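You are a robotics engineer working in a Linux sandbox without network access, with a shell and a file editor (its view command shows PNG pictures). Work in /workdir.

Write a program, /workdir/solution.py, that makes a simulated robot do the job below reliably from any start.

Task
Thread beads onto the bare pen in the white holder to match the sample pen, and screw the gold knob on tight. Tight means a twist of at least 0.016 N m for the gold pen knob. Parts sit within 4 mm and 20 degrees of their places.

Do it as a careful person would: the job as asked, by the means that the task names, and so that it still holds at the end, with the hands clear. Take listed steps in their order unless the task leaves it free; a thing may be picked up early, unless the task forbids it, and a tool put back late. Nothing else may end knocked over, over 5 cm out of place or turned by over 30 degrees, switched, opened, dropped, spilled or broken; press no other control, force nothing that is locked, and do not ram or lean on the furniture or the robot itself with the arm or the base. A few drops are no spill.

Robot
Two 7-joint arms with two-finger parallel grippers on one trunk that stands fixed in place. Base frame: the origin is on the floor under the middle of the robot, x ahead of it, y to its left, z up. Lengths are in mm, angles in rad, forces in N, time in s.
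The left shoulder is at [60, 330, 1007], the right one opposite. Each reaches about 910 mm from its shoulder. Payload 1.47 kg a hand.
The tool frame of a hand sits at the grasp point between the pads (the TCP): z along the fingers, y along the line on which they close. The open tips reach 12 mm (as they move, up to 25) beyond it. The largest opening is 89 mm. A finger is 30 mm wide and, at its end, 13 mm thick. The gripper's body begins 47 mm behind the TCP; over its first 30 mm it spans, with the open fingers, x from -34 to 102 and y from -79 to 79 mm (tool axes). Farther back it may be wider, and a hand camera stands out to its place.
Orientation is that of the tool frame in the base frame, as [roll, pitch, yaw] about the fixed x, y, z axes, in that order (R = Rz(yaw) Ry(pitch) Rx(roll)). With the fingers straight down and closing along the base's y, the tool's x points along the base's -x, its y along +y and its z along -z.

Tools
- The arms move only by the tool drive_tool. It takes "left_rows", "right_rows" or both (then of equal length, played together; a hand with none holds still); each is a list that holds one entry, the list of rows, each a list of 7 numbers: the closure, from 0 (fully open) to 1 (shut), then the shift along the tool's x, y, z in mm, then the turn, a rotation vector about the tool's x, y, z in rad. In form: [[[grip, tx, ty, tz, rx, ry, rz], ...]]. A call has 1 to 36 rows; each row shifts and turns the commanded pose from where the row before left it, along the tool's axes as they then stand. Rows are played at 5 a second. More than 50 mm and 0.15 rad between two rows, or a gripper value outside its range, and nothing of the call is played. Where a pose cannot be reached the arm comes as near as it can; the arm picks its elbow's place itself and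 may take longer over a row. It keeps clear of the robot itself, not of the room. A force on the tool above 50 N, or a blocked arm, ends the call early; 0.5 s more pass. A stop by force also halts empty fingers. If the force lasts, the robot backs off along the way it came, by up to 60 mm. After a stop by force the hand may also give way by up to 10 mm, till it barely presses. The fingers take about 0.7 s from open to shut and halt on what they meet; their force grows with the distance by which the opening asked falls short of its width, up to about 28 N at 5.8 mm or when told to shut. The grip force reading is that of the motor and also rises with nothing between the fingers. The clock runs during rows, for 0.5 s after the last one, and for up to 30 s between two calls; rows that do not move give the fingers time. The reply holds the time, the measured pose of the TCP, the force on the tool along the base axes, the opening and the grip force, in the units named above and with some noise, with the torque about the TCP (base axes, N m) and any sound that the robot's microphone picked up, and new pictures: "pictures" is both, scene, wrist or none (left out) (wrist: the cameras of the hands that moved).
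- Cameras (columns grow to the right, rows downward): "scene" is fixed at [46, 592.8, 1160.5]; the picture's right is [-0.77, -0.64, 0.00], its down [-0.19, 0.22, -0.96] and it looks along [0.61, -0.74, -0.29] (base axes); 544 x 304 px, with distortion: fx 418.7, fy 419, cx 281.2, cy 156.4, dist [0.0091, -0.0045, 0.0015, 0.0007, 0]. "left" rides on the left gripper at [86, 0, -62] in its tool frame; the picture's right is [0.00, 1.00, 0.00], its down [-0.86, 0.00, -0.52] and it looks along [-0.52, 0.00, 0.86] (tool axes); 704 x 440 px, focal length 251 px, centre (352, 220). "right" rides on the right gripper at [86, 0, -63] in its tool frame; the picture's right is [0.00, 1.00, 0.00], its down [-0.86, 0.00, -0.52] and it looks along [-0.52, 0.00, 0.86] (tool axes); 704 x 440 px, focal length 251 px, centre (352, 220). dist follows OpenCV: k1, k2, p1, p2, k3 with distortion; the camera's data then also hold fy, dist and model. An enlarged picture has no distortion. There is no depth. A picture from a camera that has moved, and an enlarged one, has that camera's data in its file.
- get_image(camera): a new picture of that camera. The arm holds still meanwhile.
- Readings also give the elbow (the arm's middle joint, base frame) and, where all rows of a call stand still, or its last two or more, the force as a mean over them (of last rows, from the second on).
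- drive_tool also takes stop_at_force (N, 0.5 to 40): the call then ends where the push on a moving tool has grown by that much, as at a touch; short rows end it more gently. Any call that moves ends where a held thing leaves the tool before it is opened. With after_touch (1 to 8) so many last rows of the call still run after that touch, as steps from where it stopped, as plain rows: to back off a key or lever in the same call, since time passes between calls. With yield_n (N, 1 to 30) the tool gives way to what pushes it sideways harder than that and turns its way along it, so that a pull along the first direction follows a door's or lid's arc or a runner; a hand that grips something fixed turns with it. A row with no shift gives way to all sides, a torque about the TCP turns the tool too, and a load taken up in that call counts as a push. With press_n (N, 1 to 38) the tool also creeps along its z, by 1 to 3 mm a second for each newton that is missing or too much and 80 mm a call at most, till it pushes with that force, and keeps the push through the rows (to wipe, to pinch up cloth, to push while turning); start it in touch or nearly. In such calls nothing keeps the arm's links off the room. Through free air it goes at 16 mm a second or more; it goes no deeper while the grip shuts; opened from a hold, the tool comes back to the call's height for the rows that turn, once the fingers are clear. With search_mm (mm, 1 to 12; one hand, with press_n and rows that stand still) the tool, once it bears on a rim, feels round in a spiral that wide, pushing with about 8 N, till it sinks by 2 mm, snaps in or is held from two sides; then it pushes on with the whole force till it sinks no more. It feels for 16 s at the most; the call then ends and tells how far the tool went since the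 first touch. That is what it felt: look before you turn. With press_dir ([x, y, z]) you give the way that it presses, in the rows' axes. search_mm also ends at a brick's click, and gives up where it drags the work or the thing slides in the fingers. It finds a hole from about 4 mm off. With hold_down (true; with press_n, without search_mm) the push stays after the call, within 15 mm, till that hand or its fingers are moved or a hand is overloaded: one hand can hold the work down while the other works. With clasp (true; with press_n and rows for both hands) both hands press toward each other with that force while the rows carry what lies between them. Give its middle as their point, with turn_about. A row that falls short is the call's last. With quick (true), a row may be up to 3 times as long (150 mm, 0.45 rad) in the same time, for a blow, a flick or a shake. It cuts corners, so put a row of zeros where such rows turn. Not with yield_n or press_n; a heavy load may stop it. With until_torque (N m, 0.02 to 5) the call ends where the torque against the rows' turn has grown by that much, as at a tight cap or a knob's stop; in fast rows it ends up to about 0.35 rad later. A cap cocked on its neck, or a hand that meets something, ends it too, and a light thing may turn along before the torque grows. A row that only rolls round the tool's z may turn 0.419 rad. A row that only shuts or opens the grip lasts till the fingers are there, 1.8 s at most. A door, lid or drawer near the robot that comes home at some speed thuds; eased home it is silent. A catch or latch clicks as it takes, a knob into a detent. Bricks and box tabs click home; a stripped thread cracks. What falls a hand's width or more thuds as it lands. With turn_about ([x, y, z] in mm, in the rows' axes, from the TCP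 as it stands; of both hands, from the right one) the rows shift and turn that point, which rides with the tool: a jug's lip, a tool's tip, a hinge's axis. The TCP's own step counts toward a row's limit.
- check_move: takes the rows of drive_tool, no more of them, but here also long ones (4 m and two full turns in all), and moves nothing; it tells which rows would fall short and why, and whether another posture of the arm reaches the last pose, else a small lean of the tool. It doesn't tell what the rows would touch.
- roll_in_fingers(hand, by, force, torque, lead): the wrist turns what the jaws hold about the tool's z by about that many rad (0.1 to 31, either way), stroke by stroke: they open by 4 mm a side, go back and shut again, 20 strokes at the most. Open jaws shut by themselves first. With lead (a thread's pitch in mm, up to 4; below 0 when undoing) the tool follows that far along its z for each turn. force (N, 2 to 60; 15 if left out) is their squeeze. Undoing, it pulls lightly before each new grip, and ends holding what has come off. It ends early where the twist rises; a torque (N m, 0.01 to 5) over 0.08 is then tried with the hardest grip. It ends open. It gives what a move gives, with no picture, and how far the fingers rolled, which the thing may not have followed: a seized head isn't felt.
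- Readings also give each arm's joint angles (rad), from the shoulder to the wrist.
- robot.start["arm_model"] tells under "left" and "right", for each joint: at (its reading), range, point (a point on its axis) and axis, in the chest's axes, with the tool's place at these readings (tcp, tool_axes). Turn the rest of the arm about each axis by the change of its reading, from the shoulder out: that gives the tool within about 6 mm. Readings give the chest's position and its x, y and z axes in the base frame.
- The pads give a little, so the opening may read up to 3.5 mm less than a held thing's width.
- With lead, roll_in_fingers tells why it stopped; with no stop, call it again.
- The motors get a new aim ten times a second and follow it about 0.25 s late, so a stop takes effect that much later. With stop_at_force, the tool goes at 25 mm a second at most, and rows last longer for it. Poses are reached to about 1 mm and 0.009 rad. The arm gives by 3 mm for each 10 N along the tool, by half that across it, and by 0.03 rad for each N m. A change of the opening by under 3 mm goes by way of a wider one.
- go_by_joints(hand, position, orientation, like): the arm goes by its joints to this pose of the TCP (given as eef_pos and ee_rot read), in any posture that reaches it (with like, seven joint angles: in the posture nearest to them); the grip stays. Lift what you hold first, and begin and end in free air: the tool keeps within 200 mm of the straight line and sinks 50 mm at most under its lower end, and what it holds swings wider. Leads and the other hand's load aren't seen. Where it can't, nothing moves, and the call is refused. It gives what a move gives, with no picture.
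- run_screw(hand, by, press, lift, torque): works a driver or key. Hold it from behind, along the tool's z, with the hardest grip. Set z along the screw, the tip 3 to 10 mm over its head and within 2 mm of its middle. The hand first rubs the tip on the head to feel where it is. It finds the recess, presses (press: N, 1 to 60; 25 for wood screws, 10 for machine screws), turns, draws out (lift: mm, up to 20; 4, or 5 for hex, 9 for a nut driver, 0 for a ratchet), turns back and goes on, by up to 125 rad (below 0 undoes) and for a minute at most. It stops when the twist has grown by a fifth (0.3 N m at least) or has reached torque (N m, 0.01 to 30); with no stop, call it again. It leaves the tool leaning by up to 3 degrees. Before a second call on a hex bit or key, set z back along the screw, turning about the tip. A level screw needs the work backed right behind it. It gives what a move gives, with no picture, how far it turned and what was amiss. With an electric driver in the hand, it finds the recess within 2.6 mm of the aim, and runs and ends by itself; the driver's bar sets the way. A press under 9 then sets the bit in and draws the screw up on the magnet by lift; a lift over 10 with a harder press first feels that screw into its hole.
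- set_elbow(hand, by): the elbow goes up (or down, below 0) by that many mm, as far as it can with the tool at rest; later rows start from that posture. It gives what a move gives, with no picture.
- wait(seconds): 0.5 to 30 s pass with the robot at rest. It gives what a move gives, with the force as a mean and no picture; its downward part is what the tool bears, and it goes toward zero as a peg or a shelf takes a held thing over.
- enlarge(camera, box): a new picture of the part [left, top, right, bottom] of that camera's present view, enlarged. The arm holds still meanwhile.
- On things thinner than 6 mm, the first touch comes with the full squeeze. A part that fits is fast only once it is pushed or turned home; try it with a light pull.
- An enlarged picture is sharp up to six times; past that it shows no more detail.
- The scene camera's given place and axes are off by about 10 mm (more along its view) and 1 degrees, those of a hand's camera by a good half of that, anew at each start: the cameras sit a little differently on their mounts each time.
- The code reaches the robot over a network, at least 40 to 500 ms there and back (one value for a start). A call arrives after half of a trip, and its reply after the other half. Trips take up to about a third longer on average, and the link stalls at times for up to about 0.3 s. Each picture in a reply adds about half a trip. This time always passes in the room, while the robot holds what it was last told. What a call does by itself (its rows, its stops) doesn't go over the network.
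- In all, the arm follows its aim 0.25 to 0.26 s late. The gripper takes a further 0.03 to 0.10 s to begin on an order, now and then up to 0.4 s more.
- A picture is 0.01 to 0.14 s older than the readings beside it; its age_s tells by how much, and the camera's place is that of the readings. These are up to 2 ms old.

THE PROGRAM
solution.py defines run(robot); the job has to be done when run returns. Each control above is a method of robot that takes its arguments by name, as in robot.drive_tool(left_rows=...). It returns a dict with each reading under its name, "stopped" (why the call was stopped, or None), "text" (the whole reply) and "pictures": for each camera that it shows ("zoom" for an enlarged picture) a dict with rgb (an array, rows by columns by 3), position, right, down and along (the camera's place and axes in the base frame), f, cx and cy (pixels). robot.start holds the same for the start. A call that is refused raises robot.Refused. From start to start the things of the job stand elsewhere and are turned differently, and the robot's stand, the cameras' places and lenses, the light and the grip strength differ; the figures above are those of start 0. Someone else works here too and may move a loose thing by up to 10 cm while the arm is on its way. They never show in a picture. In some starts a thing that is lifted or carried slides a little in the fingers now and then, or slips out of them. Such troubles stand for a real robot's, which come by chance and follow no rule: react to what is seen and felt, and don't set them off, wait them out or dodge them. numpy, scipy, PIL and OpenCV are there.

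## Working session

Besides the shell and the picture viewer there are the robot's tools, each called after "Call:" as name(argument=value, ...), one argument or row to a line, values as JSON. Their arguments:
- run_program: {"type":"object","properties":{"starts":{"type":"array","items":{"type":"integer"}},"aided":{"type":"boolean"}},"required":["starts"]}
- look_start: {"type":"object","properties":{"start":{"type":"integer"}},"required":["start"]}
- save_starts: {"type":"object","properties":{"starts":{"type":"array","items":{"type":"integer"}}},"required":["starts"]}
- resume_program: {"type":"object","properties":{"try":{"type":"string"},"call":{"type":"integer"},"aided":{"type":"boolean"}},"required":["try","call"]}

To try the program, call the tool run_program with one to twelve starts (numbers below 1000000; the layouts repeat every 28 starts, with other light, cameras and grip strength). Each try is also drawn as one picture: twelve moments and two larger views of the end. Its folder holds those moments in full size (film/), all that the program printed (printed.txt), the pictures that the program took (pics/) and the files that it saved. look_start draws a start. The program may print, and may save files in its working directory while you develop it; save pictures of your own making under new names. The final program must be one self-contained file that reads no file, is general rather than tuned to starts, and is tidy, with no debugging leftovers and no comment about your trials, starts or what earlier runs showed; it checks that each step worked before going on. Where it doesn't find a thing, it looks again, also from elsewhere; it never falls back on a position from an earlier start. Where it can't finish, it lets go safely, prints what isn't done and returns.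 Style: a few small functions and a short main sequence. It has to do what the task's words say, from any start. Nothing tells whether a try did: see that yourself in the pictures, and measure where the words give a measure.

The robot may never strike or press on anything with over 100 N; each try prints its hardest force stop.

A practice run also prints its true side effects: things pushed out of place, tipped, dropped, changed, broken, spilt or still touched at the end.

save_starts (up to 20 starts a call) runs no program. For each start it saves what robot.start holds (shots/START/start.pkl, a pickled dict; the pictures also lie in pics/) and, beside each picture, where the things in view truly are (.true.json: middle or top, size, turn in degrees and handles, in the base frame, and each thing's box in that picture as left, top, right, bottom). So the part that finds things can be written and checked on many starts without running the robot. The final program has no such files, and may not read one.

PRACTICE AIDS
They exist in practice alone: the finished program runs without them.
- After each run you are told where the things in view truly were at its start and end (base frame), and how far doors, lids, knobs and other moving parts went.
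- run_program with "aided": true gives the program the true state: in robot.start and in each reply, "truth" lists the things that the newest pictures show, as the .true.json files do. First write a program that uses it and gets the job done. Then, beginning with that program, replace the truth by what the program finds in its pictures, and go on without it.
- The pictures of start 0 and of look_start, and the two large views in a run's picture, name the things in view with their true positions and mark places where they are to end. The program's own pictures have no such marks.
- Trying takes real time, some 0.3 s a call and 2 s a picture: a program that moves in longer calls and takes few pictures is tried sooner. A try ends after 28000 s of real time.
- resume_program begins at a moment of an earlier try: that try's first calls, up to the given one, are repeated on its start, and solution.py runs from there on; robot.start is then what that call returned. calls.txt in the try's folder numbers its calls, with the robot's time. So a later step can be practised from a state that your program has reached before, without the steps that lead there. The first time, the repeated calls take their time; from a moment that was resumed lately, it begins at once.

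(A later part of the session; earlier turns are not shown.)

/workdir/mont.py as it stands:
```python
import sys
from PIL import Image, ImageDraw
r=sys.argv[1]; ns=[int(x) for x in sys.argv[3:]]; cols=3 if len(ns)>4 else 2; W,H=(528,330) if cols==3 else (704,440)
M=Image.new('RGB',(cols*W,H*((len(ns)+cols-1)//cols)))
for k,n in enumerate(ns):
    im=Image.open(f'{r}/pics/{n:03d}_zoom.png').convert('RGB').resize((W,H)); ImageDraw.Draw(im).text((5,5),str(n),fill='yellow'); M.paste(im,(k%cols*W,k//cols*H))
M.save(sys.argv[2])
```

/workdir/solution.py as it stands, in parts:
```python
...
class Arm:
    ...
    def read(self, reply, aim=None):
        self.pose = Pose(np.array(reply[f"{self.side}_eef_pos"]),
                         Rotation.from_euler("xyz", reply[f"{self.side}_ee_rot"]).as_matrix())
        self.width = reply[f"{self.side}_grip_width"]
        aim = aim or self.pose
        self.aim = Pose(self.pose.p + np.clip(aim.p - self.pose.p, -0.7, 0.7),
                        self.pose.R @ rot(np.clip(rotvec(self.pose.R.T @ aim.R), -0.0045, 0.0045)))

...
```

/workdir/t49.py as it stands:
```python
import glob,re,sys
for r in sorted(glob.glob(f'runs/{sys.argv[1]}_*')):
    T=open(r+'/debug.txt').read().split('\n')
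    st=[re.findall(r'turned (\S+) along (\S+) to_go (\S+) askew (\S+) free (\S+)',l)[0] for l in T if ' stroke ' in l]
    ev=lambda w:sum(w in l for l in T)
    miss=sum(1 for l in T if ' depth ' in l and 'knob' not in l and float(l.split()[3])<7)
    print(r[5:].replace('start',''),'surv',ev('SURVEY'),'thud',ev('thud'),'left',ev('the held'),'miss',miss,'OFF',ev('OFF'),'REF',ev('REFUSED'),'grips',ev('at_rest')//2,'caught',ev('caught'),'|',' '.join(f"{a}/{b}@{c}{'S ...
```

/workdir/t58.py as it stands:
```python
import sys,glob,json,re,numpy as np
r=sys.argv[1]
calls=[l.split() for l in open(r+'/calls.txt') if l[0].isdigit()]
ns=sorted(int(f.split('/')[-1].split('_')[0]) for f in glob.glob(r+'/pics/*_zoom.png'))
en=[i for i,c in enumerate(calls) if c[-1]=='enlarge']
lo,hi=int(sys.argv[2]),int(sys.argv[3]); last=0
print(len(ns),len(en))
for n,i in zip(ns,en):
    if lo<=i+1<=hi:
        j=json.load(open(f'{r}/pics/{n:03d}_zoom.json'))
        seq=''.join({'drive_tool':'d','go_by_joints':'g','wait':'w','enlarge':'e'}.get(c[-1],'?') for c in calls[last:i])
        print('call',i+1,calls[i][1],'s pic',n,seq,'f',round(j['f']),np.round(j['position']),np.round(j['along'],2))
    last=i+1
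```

```bash
cd /workdir; python3 t49.py 054; for d in runs/054_*; do echo "== $d"; grep -E "pad room" $d/debug.txt | awk '{printf "%s ", $5}'; echo; grep -E "plan gold" $d/debug.txt | cut -c1-130 | tail -3;  tac $d/debug.txt | awk '/stroke/{exit} {print}' | tac | grep -E "beads_on|SURVEY" | cut -c1-100; done
```

```text
054_297 surv 2 thud 0 left 0 miss 0 OFF 0 REF 0 grips 11 caught 1 | 0.70/0.01@-0.68 0.61/-0.01@-1.30S 0.04/0.00@-1.34S askew 0.05
054_299 surv 5 thud 2 left 1 miss 0 OFF 0 REF 1 grips 11 caught 1 | 0.70/0.01@-0.71 0.43/0.03@-1.11S 0.02/0.00@-1.12S askew -0.15
054_300 surv 2 thud 0 left 0 miss 0 OFF 0 REF 0 grips 9 caught 1 | 0.70/-0.02@-0.70 0.59/0.01@-1.28S 0.03/0.01@-1.30S askew 0.12
054_302 surv 2 thud 0 left 0 miss 0 OFF 0 REF 0 grips 8 caught 1 | 0.30/0.01@-0.89 0.21/-0.00@-1.10S 0.02/0.00@-1.12S askew 0.08
054_304 surv 2 thud 0 left 0 miss 0 OFF 0 REF 0 grips 9 caught 1 | 0.70/-0.01@-0.72 0.62/0.00@-1.34S 0.04/0.03@-1.35S askew 0.04
054_307 surv 3 thud 0 left 0 miss 0 OFF 0 REF 0 grips 8 caught 1 | 0.29/0.15@-1.47 0.18/0.14@-1.51S 0.01/-0.01@-1.53S askew 0.18
054_308 surv 1 thud 0 left 0 miss 0 OFF 0 REF 1 grips 8 caught 1 | 0.70/0.01@-1.31 0.14/-0.00@-1.45S 0.04/0.01@-1.49S askew 0.04
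054_318 surv 1 thud 0 left 0 miss 0 OFF 0 REF 0 grips 8 caught 1 | 0.50/-0.01@-1.32S 0.28/0.00@-1.59S 0.01/-0.01@-1.60S askew -0.04
054_332 surv 1 thud 0 left 0 miss 0 OFF 0 REF 1 grips 8 caught 1 | 0.69/-0.02@-0.67 0.54/0.02@-1.19S 0.03/-0.00@-1.22S askew 0.11
054_336 surv 1 thud 0 left 1 miss 0 OFF 0 REF 2 grips 11 caught 6 | 0.70/0.02@-1.32 0.07/-0.00@-1.39S 0.03/0.01@-1.40S askew 0.04
054_360 surv 1 thud 0 left 0 miss 0 OFF 0 REF 1 grips 8 caught 1 | 0.70/-0.00@-1.40 0.01/-0.01@-1.42S 0.01/0.01@-1.42S askew 0.03
054_364 surv 1 thud 0 left 0 miss 5 OFF 0 REF 1 grips 8 caught 1 | 0.70/0.01@-1.29 0.15/0.00@-1.44S 0.03/0.00@-1.46S askew 0.05
== runs/054_start297
81.64 69.88 56.63 48.62 35.17 22.94 13.07 9.66 
[351 562s] plan gold knob 1 cost 11.93 tilt 40.00 hold 3.09 held [-8.   -0.   21.91] roll -0.62
[358 574s] plan gold knob 1 cost 11.88 tilt 40.00 hold 3.09 held [-8.    0.   21.91] roll -0.64
[548 942s]   beads_on -> blu whi pur gre red yel pin 
== runs/054_start299
63.26 69.95 57.54 47.90 34.59 22.21 13.38 9.87 
[483 690s] plan gold knob 0 cost 7.76 tilt 35.00 hold 4.43 held [-8.   -0.   20.57] roll 0.07
[488 696s] plan gold knob 0 cost 8.07 tilt 35.00 hold 4.43 held [-8.    0.   20.57] roll 0.16
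[700 1092s]   beads_on -> blu whi pur gre red yel pin 
== runs/054_start300
81.61 69.94 58.02 48.92 36.75 22.68 12.75 7.98 
[321 523s] plan gold knob 1 cost 2.86 tilt 20.00 hold 5.61 held [-8.   -0.   19.39] roll -0.67
[328 536s] plan gold knob 1 cost 2.74 tilt 20.00 hold 5.61 held [-8.   -0.   19.39] roll -0.68
[521 887s]   beads_on -> blu whi pur gre red yel pin 
== runs/054_start302
81.75 69.57 57.45 47.98 34.65 21.79 12.78 8.82 
[260 448s] plan gold knob 1 cost 6.24 tilt 30.00 hold 4.79 held [-8.   -0.   20.21] roll 0.24
[309 530s] plan gold knob 1 cost 6.59 tilt 30.00 hold 4.79 held [-8.    0.   20.21] roll -0.73
[314 539s] plan gold knob 1 cost 6.62 tilt 30.00 hold 4.79 held [-8.   -0.   20.21] roll -0.73
[546 991s]   beads_on -> blu whi pur gre red yel pin 
== runs/054_start304
80.33 69.41 56.91 47.73 35.32 23.50 14.24 4.98 
[266 477s] plan gold knob 1 cost 14.34 tilt 80.00 hold 3.93 held [-4.    0.   21.07] roll 1.88
[319 567s] plan gold knob 1 cost 12.04 tilt 80.00 hold 3.93 held [-4.   -0.   21.07] roll -0.26
[324 577s] plan gold knob 1 cost 12.06 tilt 80.00 hold 3.93 held [-4.    0.   21.07] roll -0.26
[494 922s]   beads_on -> blu whi pur gre red yel pin 
== runs/054_start307
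79.95 70.34 56.77 48.95 34.96 22.63 12.97 8.89 
[261 454s] plan gold knob 1 cost 0.44 tilt 5.00 hold 6.39 held [-0.   -0.   18.61] roll 0.38
[310 534s] plan gold knob 1 cost 1.19 tilt 5.00 hold 6.39 held [ 0.   -0.   18.61] roll -1.11
[315 542s] plan gold knob 1 cost 1.22 tilt 5.00 hold 6.39 held [ 0.   -0.   18.61] roll -1.10
[454 791s]   beads_on -> blu whi pur gre red yel 
[459 801s]   beads_on -> blu whi pur gre red yel 
[464 810s]   beads_on -> blu whi pur gre red yel 
[471 823s]   beads_on -> whi blu whi pur gre red yel 
[471 823s] SURVEY {'pens': True}
[510 888s]   beads_on -> blu whi pur gre red yel pin 
== runs/054_start308
80.72 69.46 58.65 48.18 35.40 11.92 12.93 6.53 
[271 428s] plan gold knob 1 cost 16.85 tilt 80.00 hold 3.93 held [-4.   -0.   21.07] roll 2.70
[278 440s] plan gold knob 1 cost 16.85 tilt 80.00 hold 3.93 held [-4.   -0.   21.07] roll 2.69
[411 669s]   beads_on -> blu whi pur gre red yel pin 
== runs/054_start318
81.12 69.72 57.65 48.90 36.71 22.07 13.70 10.57 
[268 406s] plan gold knob 0 cost 9.14 tilt 40.00 hold 4.09 held [-8.    0.   20.91] roll 0.63
[275 419s] plan gold knob 0 cost 9.15 tilt 40.00 hold 4.09 held [-8.    0.   20.91] roll 0.63
[508 892s]   beads_on -> blu whi pur gre red yel pin 
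== runs/054_start332
82.24 69.47 57.20 47.86 35.08 22.47 12.70 6.03 
[262 456s] plan gold knob 1 cost 11.83 tilt 80.00 hold 3.93 held [-4.   -0.   21.07] roll 0.28
[267 465s] plan gold knob 1 cost 20.80 tilt 80.00 hold 3.93 held [-4.   -0.   21.07] roll 1.87
[272 475s] plan gold knob 1 cost 14.28 tilt 80.00 hold 3.93 held [-4.   -0.   21.07] roll 1.88
[447 821s]   beads_on -> blu whi pur gre red yel pin 
== runs/054_start336
81.36 59.13 57.72 48.74 35.04 18.41 14.42 5.83 6.37 6.10 5.96 5.65 6.35 
[438 803s] plan gold knob 1 cost 26.89 tilt 90.00 hold 7.00 held [ 8. -0. 18.] roll -0.36
[453 838s] plan gold knob 1 cost 15.76 tilt 80.00 hold 3.93 held [-4.    0.   21.07] roll -2.38
[458 847s] plan gold knob 1 cost 15.76 tilt 80.00 hold 3.93 held [-4.    0.   21.07] roll -2.38
[589 1107s]   beads_on -> blu whi pur gre red yel pin 
== runs/054_start360
80.42 69.79 57.15 48.53 34.79 23.31 16.99 4.94 
[261 366s] plan gold knob 1 cost 14.18 tilt 80.00 hold 3.93 held [-4.   -0.   21.07] roll 1.87
[266 375s] plan gold knob 1 cost 14.26 tilt 80.00 hold 3.93 held [-4.    0.   21.07] roll 1.88
[449 667s]   beads_on -> blu whi pur gre red yel pin 
== runs/054_start364
80.10 80.20 80.88 69.98 57.05 48.57 36.08 15.41 16.32 16.49 12.54 12.60 12.76 7.00 
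[340 475s] plan gold knob 1 cost 16.84 tilt 80.00 hold 3.93 held [-4.   -0.   21.07] roll 2.69
[347 487s] plan gold knob 1 cost 16.85 tilt 80.00 hold 3.93 held [-4.   -0.   21.07] roll 2.69
[480 702s]   beads_on -> blu whi pur gre red yel 
[485 710s]   beads_on -> blu whi pur gre red yel 
[490 717s]   beads_on -> blu whi pur gre red yel 
[495 725s]   beads_on -> blu whi pur gre red yel pin 
```

```bash
cd /workdir; awk '/plan gold/{f=1} f' runs/054_start336/debug.txt | awk '/stroke/{exit} {print}' | cut -c1-190 | head -120
```

```text
[287 539s] plan gold knob 1 cost 16.88 tilt 80.00 hold 3.93 held [-4.    0.   21.07] roll 2.70
[287 539s]    cheapest 16.88 1
[294 553s] locate gold knob 5.83 0.96649766 5.06
[294 553s]   locate -> [ 551.37 -135.78  757.36] ax[-1.    0.03  0.  ] 
[294 553s]   at_rest -> [ 550.84 -135.78  758.  ] ax[-1.    0.03  0.  ] 
[294 553s] plan gold knob 1 cost 16.88 tilt 80.00 hold 3.93 held [-4.    0.   21.07] roll 2.69
[294 553s]    cheapest 16.88 1
[297 561s]    width right 11 -> 15.60 14.20 [0.4 0.2 0.2] at [ 543.1 -135.4  778. ]
[298 564s] REFUSED go_by_joints it found no way there; nothing moved {'hand': 'right', 'position': [651.6680885584133, 33.30959532140386, 1039.3137501758572], 'orientation': [3.1400966168837
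[305 580s]    posture right [ 1.69  0.74 -1.03  1.83 -0.97  1.01  2.11] z 991.80
[306 580s] rod_tip 7.26
[306 580s]   rod_tip -> [665.   -40.15 930.06] 
[308 583s] follow gold knob 14.30 9.20 7.45
[308 583s]   follow -> [664.97 -40.19 946.71] ax[ 0. -0.  1.] 
[308 583s] held [-4.17 -0.   21.04] [ 0.98  0.   -0.17] seen [-5.58  0.16 19.89] [ 0.98  0.   -0.17]
[308 583s] pad room 5.83
[314 592s]    load -0.10
[315 596s]    stopped stopped in row 13 (right hand): the force on the tool changed by as mu [-0.3  0.   1.3] [ 0.03 -0.01 -0.07]
[315 596s] knob depth 1.80
[322 608s]    load 0.24
[322 608s] caught False -0.10
[330 619s] rod_tip 6.76
[330 619s]   rod_tip -> [665.85 -40.22 930.05] 
[332 623s] follow gold knob 14.29 9.27 9.47
[332 623s]   follow -> [664.45 -40.12 945.25] ax[-0. -0.  1.] 
[332 623s] held [-4.17 -0.   21.04] [ 0.98  0.   -0.17] seen [-6.2   0.41 19.44] [ 0.98  0.   -0.17]
[332 623s] pad room 6.37
[338 632s]    load -0.12
[339 635s]    stopped stopped in row 12 (right hand): the force on the tool changed by as mu [ 0.  -1.1  0.5] [-0.03  0.    0.01]
[339 635s] knob depth 2.42
[346 647s]    load 0.38
[346 647s] caught False -0.12
[354 657s] rod_tip 7.35
[354 657s]   rod_tip -> [666.9  -40.81 930.33] 
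[356 660s] follow gold knob 14.57 9.38 6.65
[356 660s]   follow -> [664.18 -39.25 945.71] ax[-0.  0.  1.] 
[356 660s] held [-4.17 -0.   21.04] [ 0.98  0.   -0.17] seen [-5.92  0.14 19.53] [ 0.98  0.   -0.17]
[356 660s] pad room 6.10
[362 669s]    load 0.28
[363 673s]    stopped stopped in row 12 (right hand): the force on the tool changed by as mu [ 0.6 -0.3  0.5] [ 0.01 -0.02  0.  ]
[363 673s] knob depth 2.44
[370 685s]    load -0.04
[370 685s] caught False 0.28
[378 696s] rod_tip 6.64
[378 696s]   rod_tip -> [666.05 -39.2  930.06] 
[380 699s] follow gold knob 14.79 8.81 6.95
[380 699s]   follow -> [664.87 -37.44 945.42] ax[-0. -0.  1.] 
[380 699s] held [-4.17 -0.   21.04] [ 0.98  0.   -0.17] seen [-5.71  0.29 19.85] [ 0.98  0.   -0.17]
[380 699s] pad room 5.96
[386 709s]    load 0.06
[387 712s]    stopped stopped in row 9 (right hand): the force on the tool changed by as muc [-0.3  0.3 -2.1] [0.03 0.01 0.  ]
[387 712s] knob depth 2.42
[394 724s]    load -0.26
[394 724s] caught False 0.06
[402 734s] rod_tip 6.75
[402 734s]   rod_tip -> [664.18 -38.19 929.73] 
[404 737s] follow gold knob 22.23 0.49 0.69
[404 737s]   follow -> [662.93 -37.24 945.31] ax[0. 0. 1.] 
[404 737s] held [-4.17 -0.   21.04] [ 0.98  0.   -0.17] seen [-5.44  0.39 19.62] [ 0.98  0.   -0.17]
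[404 737s] pad room 5.65
[410 746s]    load 0.30
[411 750s]    stopped stopped in row 9 (right hand): the force on the tool changed by as muc [ 0.6  0.6 -2.3] [0.04 0.04 0.02]
[411 750s] knob depth 2.00
[418 762s]    load 0.02
[418 762s] caught False 0.30
[420 765s] REFUSED go_by_joints it found no way there; nothing moved {'hand': 'right', 'position': [543.2473768543413, -135.54479069336085, 1023.9551061470181], 'orientation': [3.14159265358
[433 793s] locate gold knob 5.47 0.95784974 2.90
[433 793s]   locate -> [ 553.68 -137.03  757.9 ] ax[-0.12  0.99  0.  ] 
[433 793s]   at_rest -> [ 553.65 -137.07  758.  ] ax[-0.14  0.99  0.  ] 
[433 793s] plan gold knob 1 cost 25.86 tilt 90.00 hold 6.39 held [ 8.  0. 18.] roll -0.24
[433 793s]    cheapest 25.86 1
[438 803s] locate gold knob 7.17 0.91192794 5.20
[438 803s]   locate -> [ 553.66 -138.33  757.61] ax[-0.98 -0.18  0.  ] 
[438 803s]   at_rest -> [ 553.88 -138.28  758.  ] ax[-0.98 -0.19  0.  ] 
[438 803s] plan gold knob 1 cost 26.89 tilt 90.00 hold 7.00 held [ 8. -0. 18.] roll -0.36
[438 803s]    cheapest 26.89 1
[441 810s]    width right 11 -> 15.50 14.30 [-0.2  0.8  0.7] at [ 545.4 -139.2  776.9]
[441 810s]    cheapest 31.15 0
[453 838s] locate gold knob 5.36 0.9931375 5.50
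[453 838s]   locate -> [ 596.67 -142.63  765.43] ax[-0.51 -0.86  0.  ] 
[453 838s]   at_rest -> [ 596.41 -142.63  766.  ] ax[-0.51 -0.86  0.  ] 
[453 838s] plan gold knob 1 cost 15.76 tilt 80.00 hold 3.93 held [-4.    0.   21.07] roll -2.38
[453 838s]    cheapest 15.76 1
[458 847s] locate gold knob 5.59 0.9963918 4.98
[458 847s]   locate -> [ 596.72 -142.73  765.5 ] ax[-0.5  -0.86 -0.  ] 
[458 847s]   at_rest -> [ 596.52 -143.09  766.  ] ax[-0.51 -0.86  0.  ] 
[458 847s] plan gold knob 1 cost 15.76 tilt 80.00 hold 3.93 held [-4.    0.   21.07] roll -2.38
[458 847s]    cheapest 15.76 1
[461 854s]    width right 11 -> 15.60 14.30 [-0.6  1.2 -0.1] at [ 592.1 -151.4  785.7]
[468 864s] rod_tip 7.40
[468 864s]   rod_tip -> [665.21 -39.55 930.21] 
[470 868s] follow gold knob 22.79 0.60 0.75
[470 868s]   follow -> [666.53 -39.26 945.67] ax[-0.  0.  1.] 
[470 868s] held [-5.83  0.   21.04] [ 0.98 -0.   -0.17] seen [-5.83  0.29 21.43] [ 0.98 -0.   -0.17]
[470 868s] pad room 6.35
[476 877s]    load 0.36
[477 879s]    stopped stopped in row 6 (right hand): the force on the tool changed by as muc [-0.6  0.4 -0.3] [ 0.03 -0.02  0.01]
[477 879s] knob depth 1.18
[479 883s]    stopped stopped in row 5 (right hand): the force on the tool changed by as muc [-0.9  0.8 -1.8] [0.03 0.04 0.01]
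[479 883s] caught True 0.36
```

```bash
cd /workdir; grep -E "spots|rod_tip|held|depth|stopped|find_pens" runs/054_start364/debug.txt | cut -c1-330 | sed -e 's/spots.*}/spots/' | head -70
```

```text
[34 53s]   find_pens -> [664.27 -39.13 757.79] ax[ 0.   -0.01  1.  ] [ 719.43 -146.32  757.87] ax[ 0.01 -0.01  1.  ] 
[34 53s]   spots [array([-1.69
[43 81s] plan blue hexagon bead 0 cost 8.93 tilt 20.00 hold 3.51 held [-11.     0.    21.49] roll -0.26
[50 93s] plan blue hexagon bead 0 cost 8.94 tilt 20.00 hold 3.51 held [-11.    -0.    21.49] roll -0.27
[60 107s] rod_tip 4.73
[60 107s]   rod_tip -> [663.81 -38.04 931.55] 
[62 109s] held [-10.64   0.    21.13] [ 0.34 -0.   -0.94] seen [-11.05  -0.29  21.22] [ 0.34 -0.   -0.94]
[64 113s]    stopped stopped in row 9 (left hand): the force on the tool changed by as much [-0.6 -0.2  1.3] [0.01 0.02 0.  ]
[64 113s] depth 3.45 26.00
[72 120s] rod_tip 5.10
[72 120s]   rod_tip -> [663.9  -37.74 933.1 ] 
[74 122s] held [-10.64   0.    21.13] [ 0.34 -0.   -0.94] seen [-11.01  -0.28  21.34] [ 0.34 -0.   -0.94]
[76 126s]    stopped stopped in row 9 (left hand): the force on the tool changed by as much [-0.7  0.7  0.6] [ 0.   -0.03 -0.01]
[76 126s] depth 4.69 26.00
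[84 133s] rod_tip 5.28
[84 133s]   rod_tip -> [663.97 -37.89 932.71] 
[86 135s] held [-10.64   0.    21.13] [ 0.34 -0.   -0.94] seen [-10.36  -0.42  22.31] [ 0.34 -0.   -0.94]
[88 139s] depth 26.90 26.00
[100 152s] plan white round bead 1 cost 6.64 tilt 15.00 hold 4.00 held [-11.   -0.   20.8] roll -0.02
[107 164s] plan white round bead 1 cost 6.68 tilt 15.00 hold 4.00 held [-11.   -0.   20.8] roll -0.03
[117 178s] rod_tip 4.89
[117 178s]   rod_tip -> [665.96 -39.21 928.89] 
[119 180s] held [-11.23   0.    21.23] [ 0.26  0.   -0.97] seen [-11.46   0.08  21.26] [ 0.25 -0.   -0.97]
[121 185s] depth 27.46 27.00
[133 198s] plan purple flower bead 0 cost 12.06 tilt 20.00 hold 2.63 held [-11.     0.    22.37] roll 0.17
[140 210s] plan purple flower bead 0 cost 12.08 tilt 20.00 hold 2.63 held [-11.    -0.    22.37] roll 0.18
[150 223s] rod_tip 4.56
[150 223s]   rod_tip -> [663.49 -37.93 930.72] 
[152 225s] held [-11.41   0.    22.99] [ 0.34  0.   -0.94] seen [-13.17  -0.31  21.46] [ 0.34  0.   -0.94]
[154 230s] depth 25.27 24.00
[166 244s] plan green cube bead 0 cost 7.32 tilt 20.00 hold 4.00 held [-11.     0.    20.53] roll -0.47
[171 251s] plan green cube bead 0 cost 7.50 tilt 20.00 hold 4.00 held [-11.    -0.    20.53] roll -0.41
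[173 256s]    stopped stopped in row 9 (left hand): the force on the tool changed by as much [-0.4  0.1 -0.9] [0.03 0.01 0.02]
[182 266s] rod_tip 6.08
[182 266s]   rod_tip -> [663.6  -37.96 931.68] 
[184 268s] held [-11.69  -0.    20.75] [ 0.34 -0.   -0.94] seen [-11.91   0.19  20.34] [ 0.34 -0.   -0.94]
[186 273s] depth 27.74 28.00
[198 286s] plan red barrel bead 0 cost 11.63 tilt 55.00 hold 3.97 held [-11.     0.    21.03] roll -1.14
[203 294s] plan red barrel bead 0 cost 12.05 tilt 55.00 hold 3.97 held [-11.     0.    21.03] roll -1.17
[213 312s] rod_tip 5.81
[213 312s]   rod_tip -> [662.38 -38.21 931.13] 
[215 314s] held [-11.8   -0.    20.47] [ 0.82 -0.   -0.57] seen [-11.72  -0.98  21.11] [ 0.82 -0.   -0.58]
[217 319s] depth 29.59 28.00
[229 333s] plan yellow star bead 1 cost 7.87 tilt 25.00 hold 5.31 held [ 8.   -0.   19.69] roll -2.38
[236 345s] plan yellow star bead 1 cost 8.56 tilt 40.00 hold 5.94 held [-4.   -0.   19.06] roll -2.46
[246 361s] rod_tip 4.24
[246 361s]   rod_tip -> [666.02 -38.92 929.3 ] 
[248 364s] held [-4.69  0.   18.22] [ 0.64  0.   -0.76] seen [-5.48 -0.46 18.73] [ 0.6  -0.25 -0.76]
[255 370s] rod_tip 5.98
[255 370s]   rod_tip -> [666.06 -38.78 929.28] 
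[257 373s] held [-5.48 -0.46 18.73] [ 0.6  -0.25 -0.76] seen [-6.13 -0.41 19.39] [ 0.6  -0.25 -0.76]
[259 376s]    stopped stopped in row 8 (right hand): the force on the tool changed by as muc [ 0.1 -0.3  1. ] [0. 0. 0.]
[259 376s] depth 0.24 24.00
[267 384s] rod_tip 6.24
[267 384s]   rod_tip -> [665.97 -38.9  929.46] 
[269 386s] held [-5.48 -0.46 18.73] [ 0.6  -0.25 -0.76] seen [-6.87 -0.25 18.98] [ 0.6  -0.25 -0.76]
[271 391s] depth 24.80 24.00
[283 404s] plan pink round bead 0 cost 6.65 tilt 15.00 hold 4.51 held [-8.    0.   20.49] roll -0.02
[290 416s] plan pink round bead 0 cost 6.83 tilt 15.00 hold 4.51 held [-8.    0.   20.49] roll 0.03
[300 429s] rod_tip 6.18
[300 429s]   rod_tip -> [663.91 -37.76 928.68] 
[302 431s] held [-7.53 -0.   20.35] [ 0.26 -0.   -0.97] seen [-8.23 -0.59 19.61] [ 0.26 -0.   -0.97]
[304 435s]    stopped stopped in row 8 (left hand): the force on the tool changed by as much [0.  0.5 0.3] [ 0.02 -0.02 -0.03]
[304 435s] depth -0.38 17.50
[312 442s] rod_tip 6.89
[312 442s]   rod_tip -> [663.96 -37.81 928.84] 
[314 445s] held [-7.53 -0.   20.35] [ 0.26 -0.   -0.97] seen [-8.23 -0.31 19.66] [ 0.26 -0.   -0.97]
[316 448s]    stopped stopped in row 5 (left hand): the force on the tool changed by as much [0.4 0.9 0.6] [-0.06  0.    0.03]
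[316 448s] depth -1.47 17.50
[324 455s] rod_tip 7.02
```

```bash
cd /workdir; python3 t58.py runs/054_start336 290 475 | grep -E "f 1254|call 294"; python3 t58.py runs/054_start308 270 300 | grep -E "f 1254"; grep -n "note('follow'" src/*.py; awk '/plan gold/{f=1} f' runs/054_start308/debug.txt | awk '/stroke/{exit} {print}' | cut -c1-190 | grep -E "follow|held|depth|stopped|caught|width"; for s in 304 332 360 364; do grep -E "knob depth|caught" runs/054_start$s/debug.txt | tr '\n' ' '; echo; done
```

```text
call 294 553.8 s pic 337 dgwgwd f 1511 [ 448. -132.  880.] [ 0.66 -0.02 -0.75]
call 308 583.6 s pic 353 d f 1254 [6.140e+02 1.000e+00 1.051e+03] [ 0.59 -0.47 -0.66]
call 332 623.0 s pic 378 d f 1254 [6.13e+02 1.00e+00 1.05e+03] [ 0.59 -0.47 -0.66]
call 356 660.5 s pic 403 d f 1254 [ 613.    2. 1050.] [ 0.59 -0.47 -0.66]
call 380 699.5 s pic 428 d f 1254 [ 614.    3. 1050.] [ 0.59 -0.47 -0.66]
call 404 737.5 s pic 453 d f 1254 [ 612.    4. 1050.] [ 0.59 -0.47 -0.66]
call 470 868.0 s pic 523 d f 1254 [ 614.    2. 1050.] [ 0.59 -0.47 -0.66]
call 292 466.8 s pic 332 d f 1254 [ 612.    3. 1052.] [ 0.59 -0.47 -0.66]
src/d_fit.py:109:    note('follow', kind.name, value, more - value, np.degrees(length(tilted.axis - level.axis)))
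[271 428s] plan gold knob 1 cost 16.85 tilt 80.00 hold 3.93 held [-4.   -0.   21.07] roll 2.70
[278 440s] plan gold knob 1 cost 16.85 tilt 80.00 hold 3.93 held [-4.   -0.   21.07] roll 2.69
[281 446s]    width right 11 -> 15.80 11.70 [-0.2  0.5  0.1] at [ 541.8 -136.7  778.2]
[292 467s] follow gold knob 13.90 5.65 2.82
[292 467s]   follow -> [663.12 -38.42 946.81] ax[0. 0. 1.] 
[292 467s] held [-4.69  0.   21.34] [ 0.98 -0.   -0.17] seen [-6.18  1.08 20.41] [ 0.99 -0.   -0.17]
[299 477s]    stopped stopped in row 8 (right hand): the force on the tool changed by as muc [-1.3  0.2  0.3] [ 0.01 -0.05 -0.01]
[299 477s] knob depth 0.04
[301 480s]    stopped stopped in row 5 (right hand): the force on the tool changed by as muc [-0.2  0.  -0.9] [ 0.    0.04 -0.03]
[301 480s] caught True 0.42
[343 610s] knob depth 1.88 [345 613s] caught True -0.22 
[293 511s] knob depth 0.14 [295 515s] caught True 0.26 
[287 406s] knob depth 0.43 [289 409s] caught True 0.20 
[368 518s] knob depth 0.26 [370 522s] caught True 0.06 
```

```bash
cd /workdir && cp -r src src_054 && cat fin.sh && sh fin.sh && cp solution.py final_e.py && wc solution.py && python3 -c "import ast;ast.parse(open('solution.py').read())" && grep -n "note(\|open(\|debug\|truth" solution.py; ls runs | tail -15; free -m
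```

```text
cat src/*.py | grep -v "note(" > solution.py; python -m py_compile solution.py
 1309  8823 65399 solution.py
052_start283
052_start284
052_start290
054_start297
054_start299
054_start300
054_start302
054_start304
054_start307
054_start308
054_start318
054_start332
054_start336
054_start360
054_start364
               total        used        free      shared  buff/cache   available
Mem:            3987         405        3179          13         670        3581
Swap:              0           0           0
```

```bash
cd /workdir && python3 mont.py runs/054_start336 m1.png 337 353 378 453 523; ls -la m1.png
```

```text
-rw-r--r-- 1 agent agent 949551 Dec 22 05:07 m1.png
```

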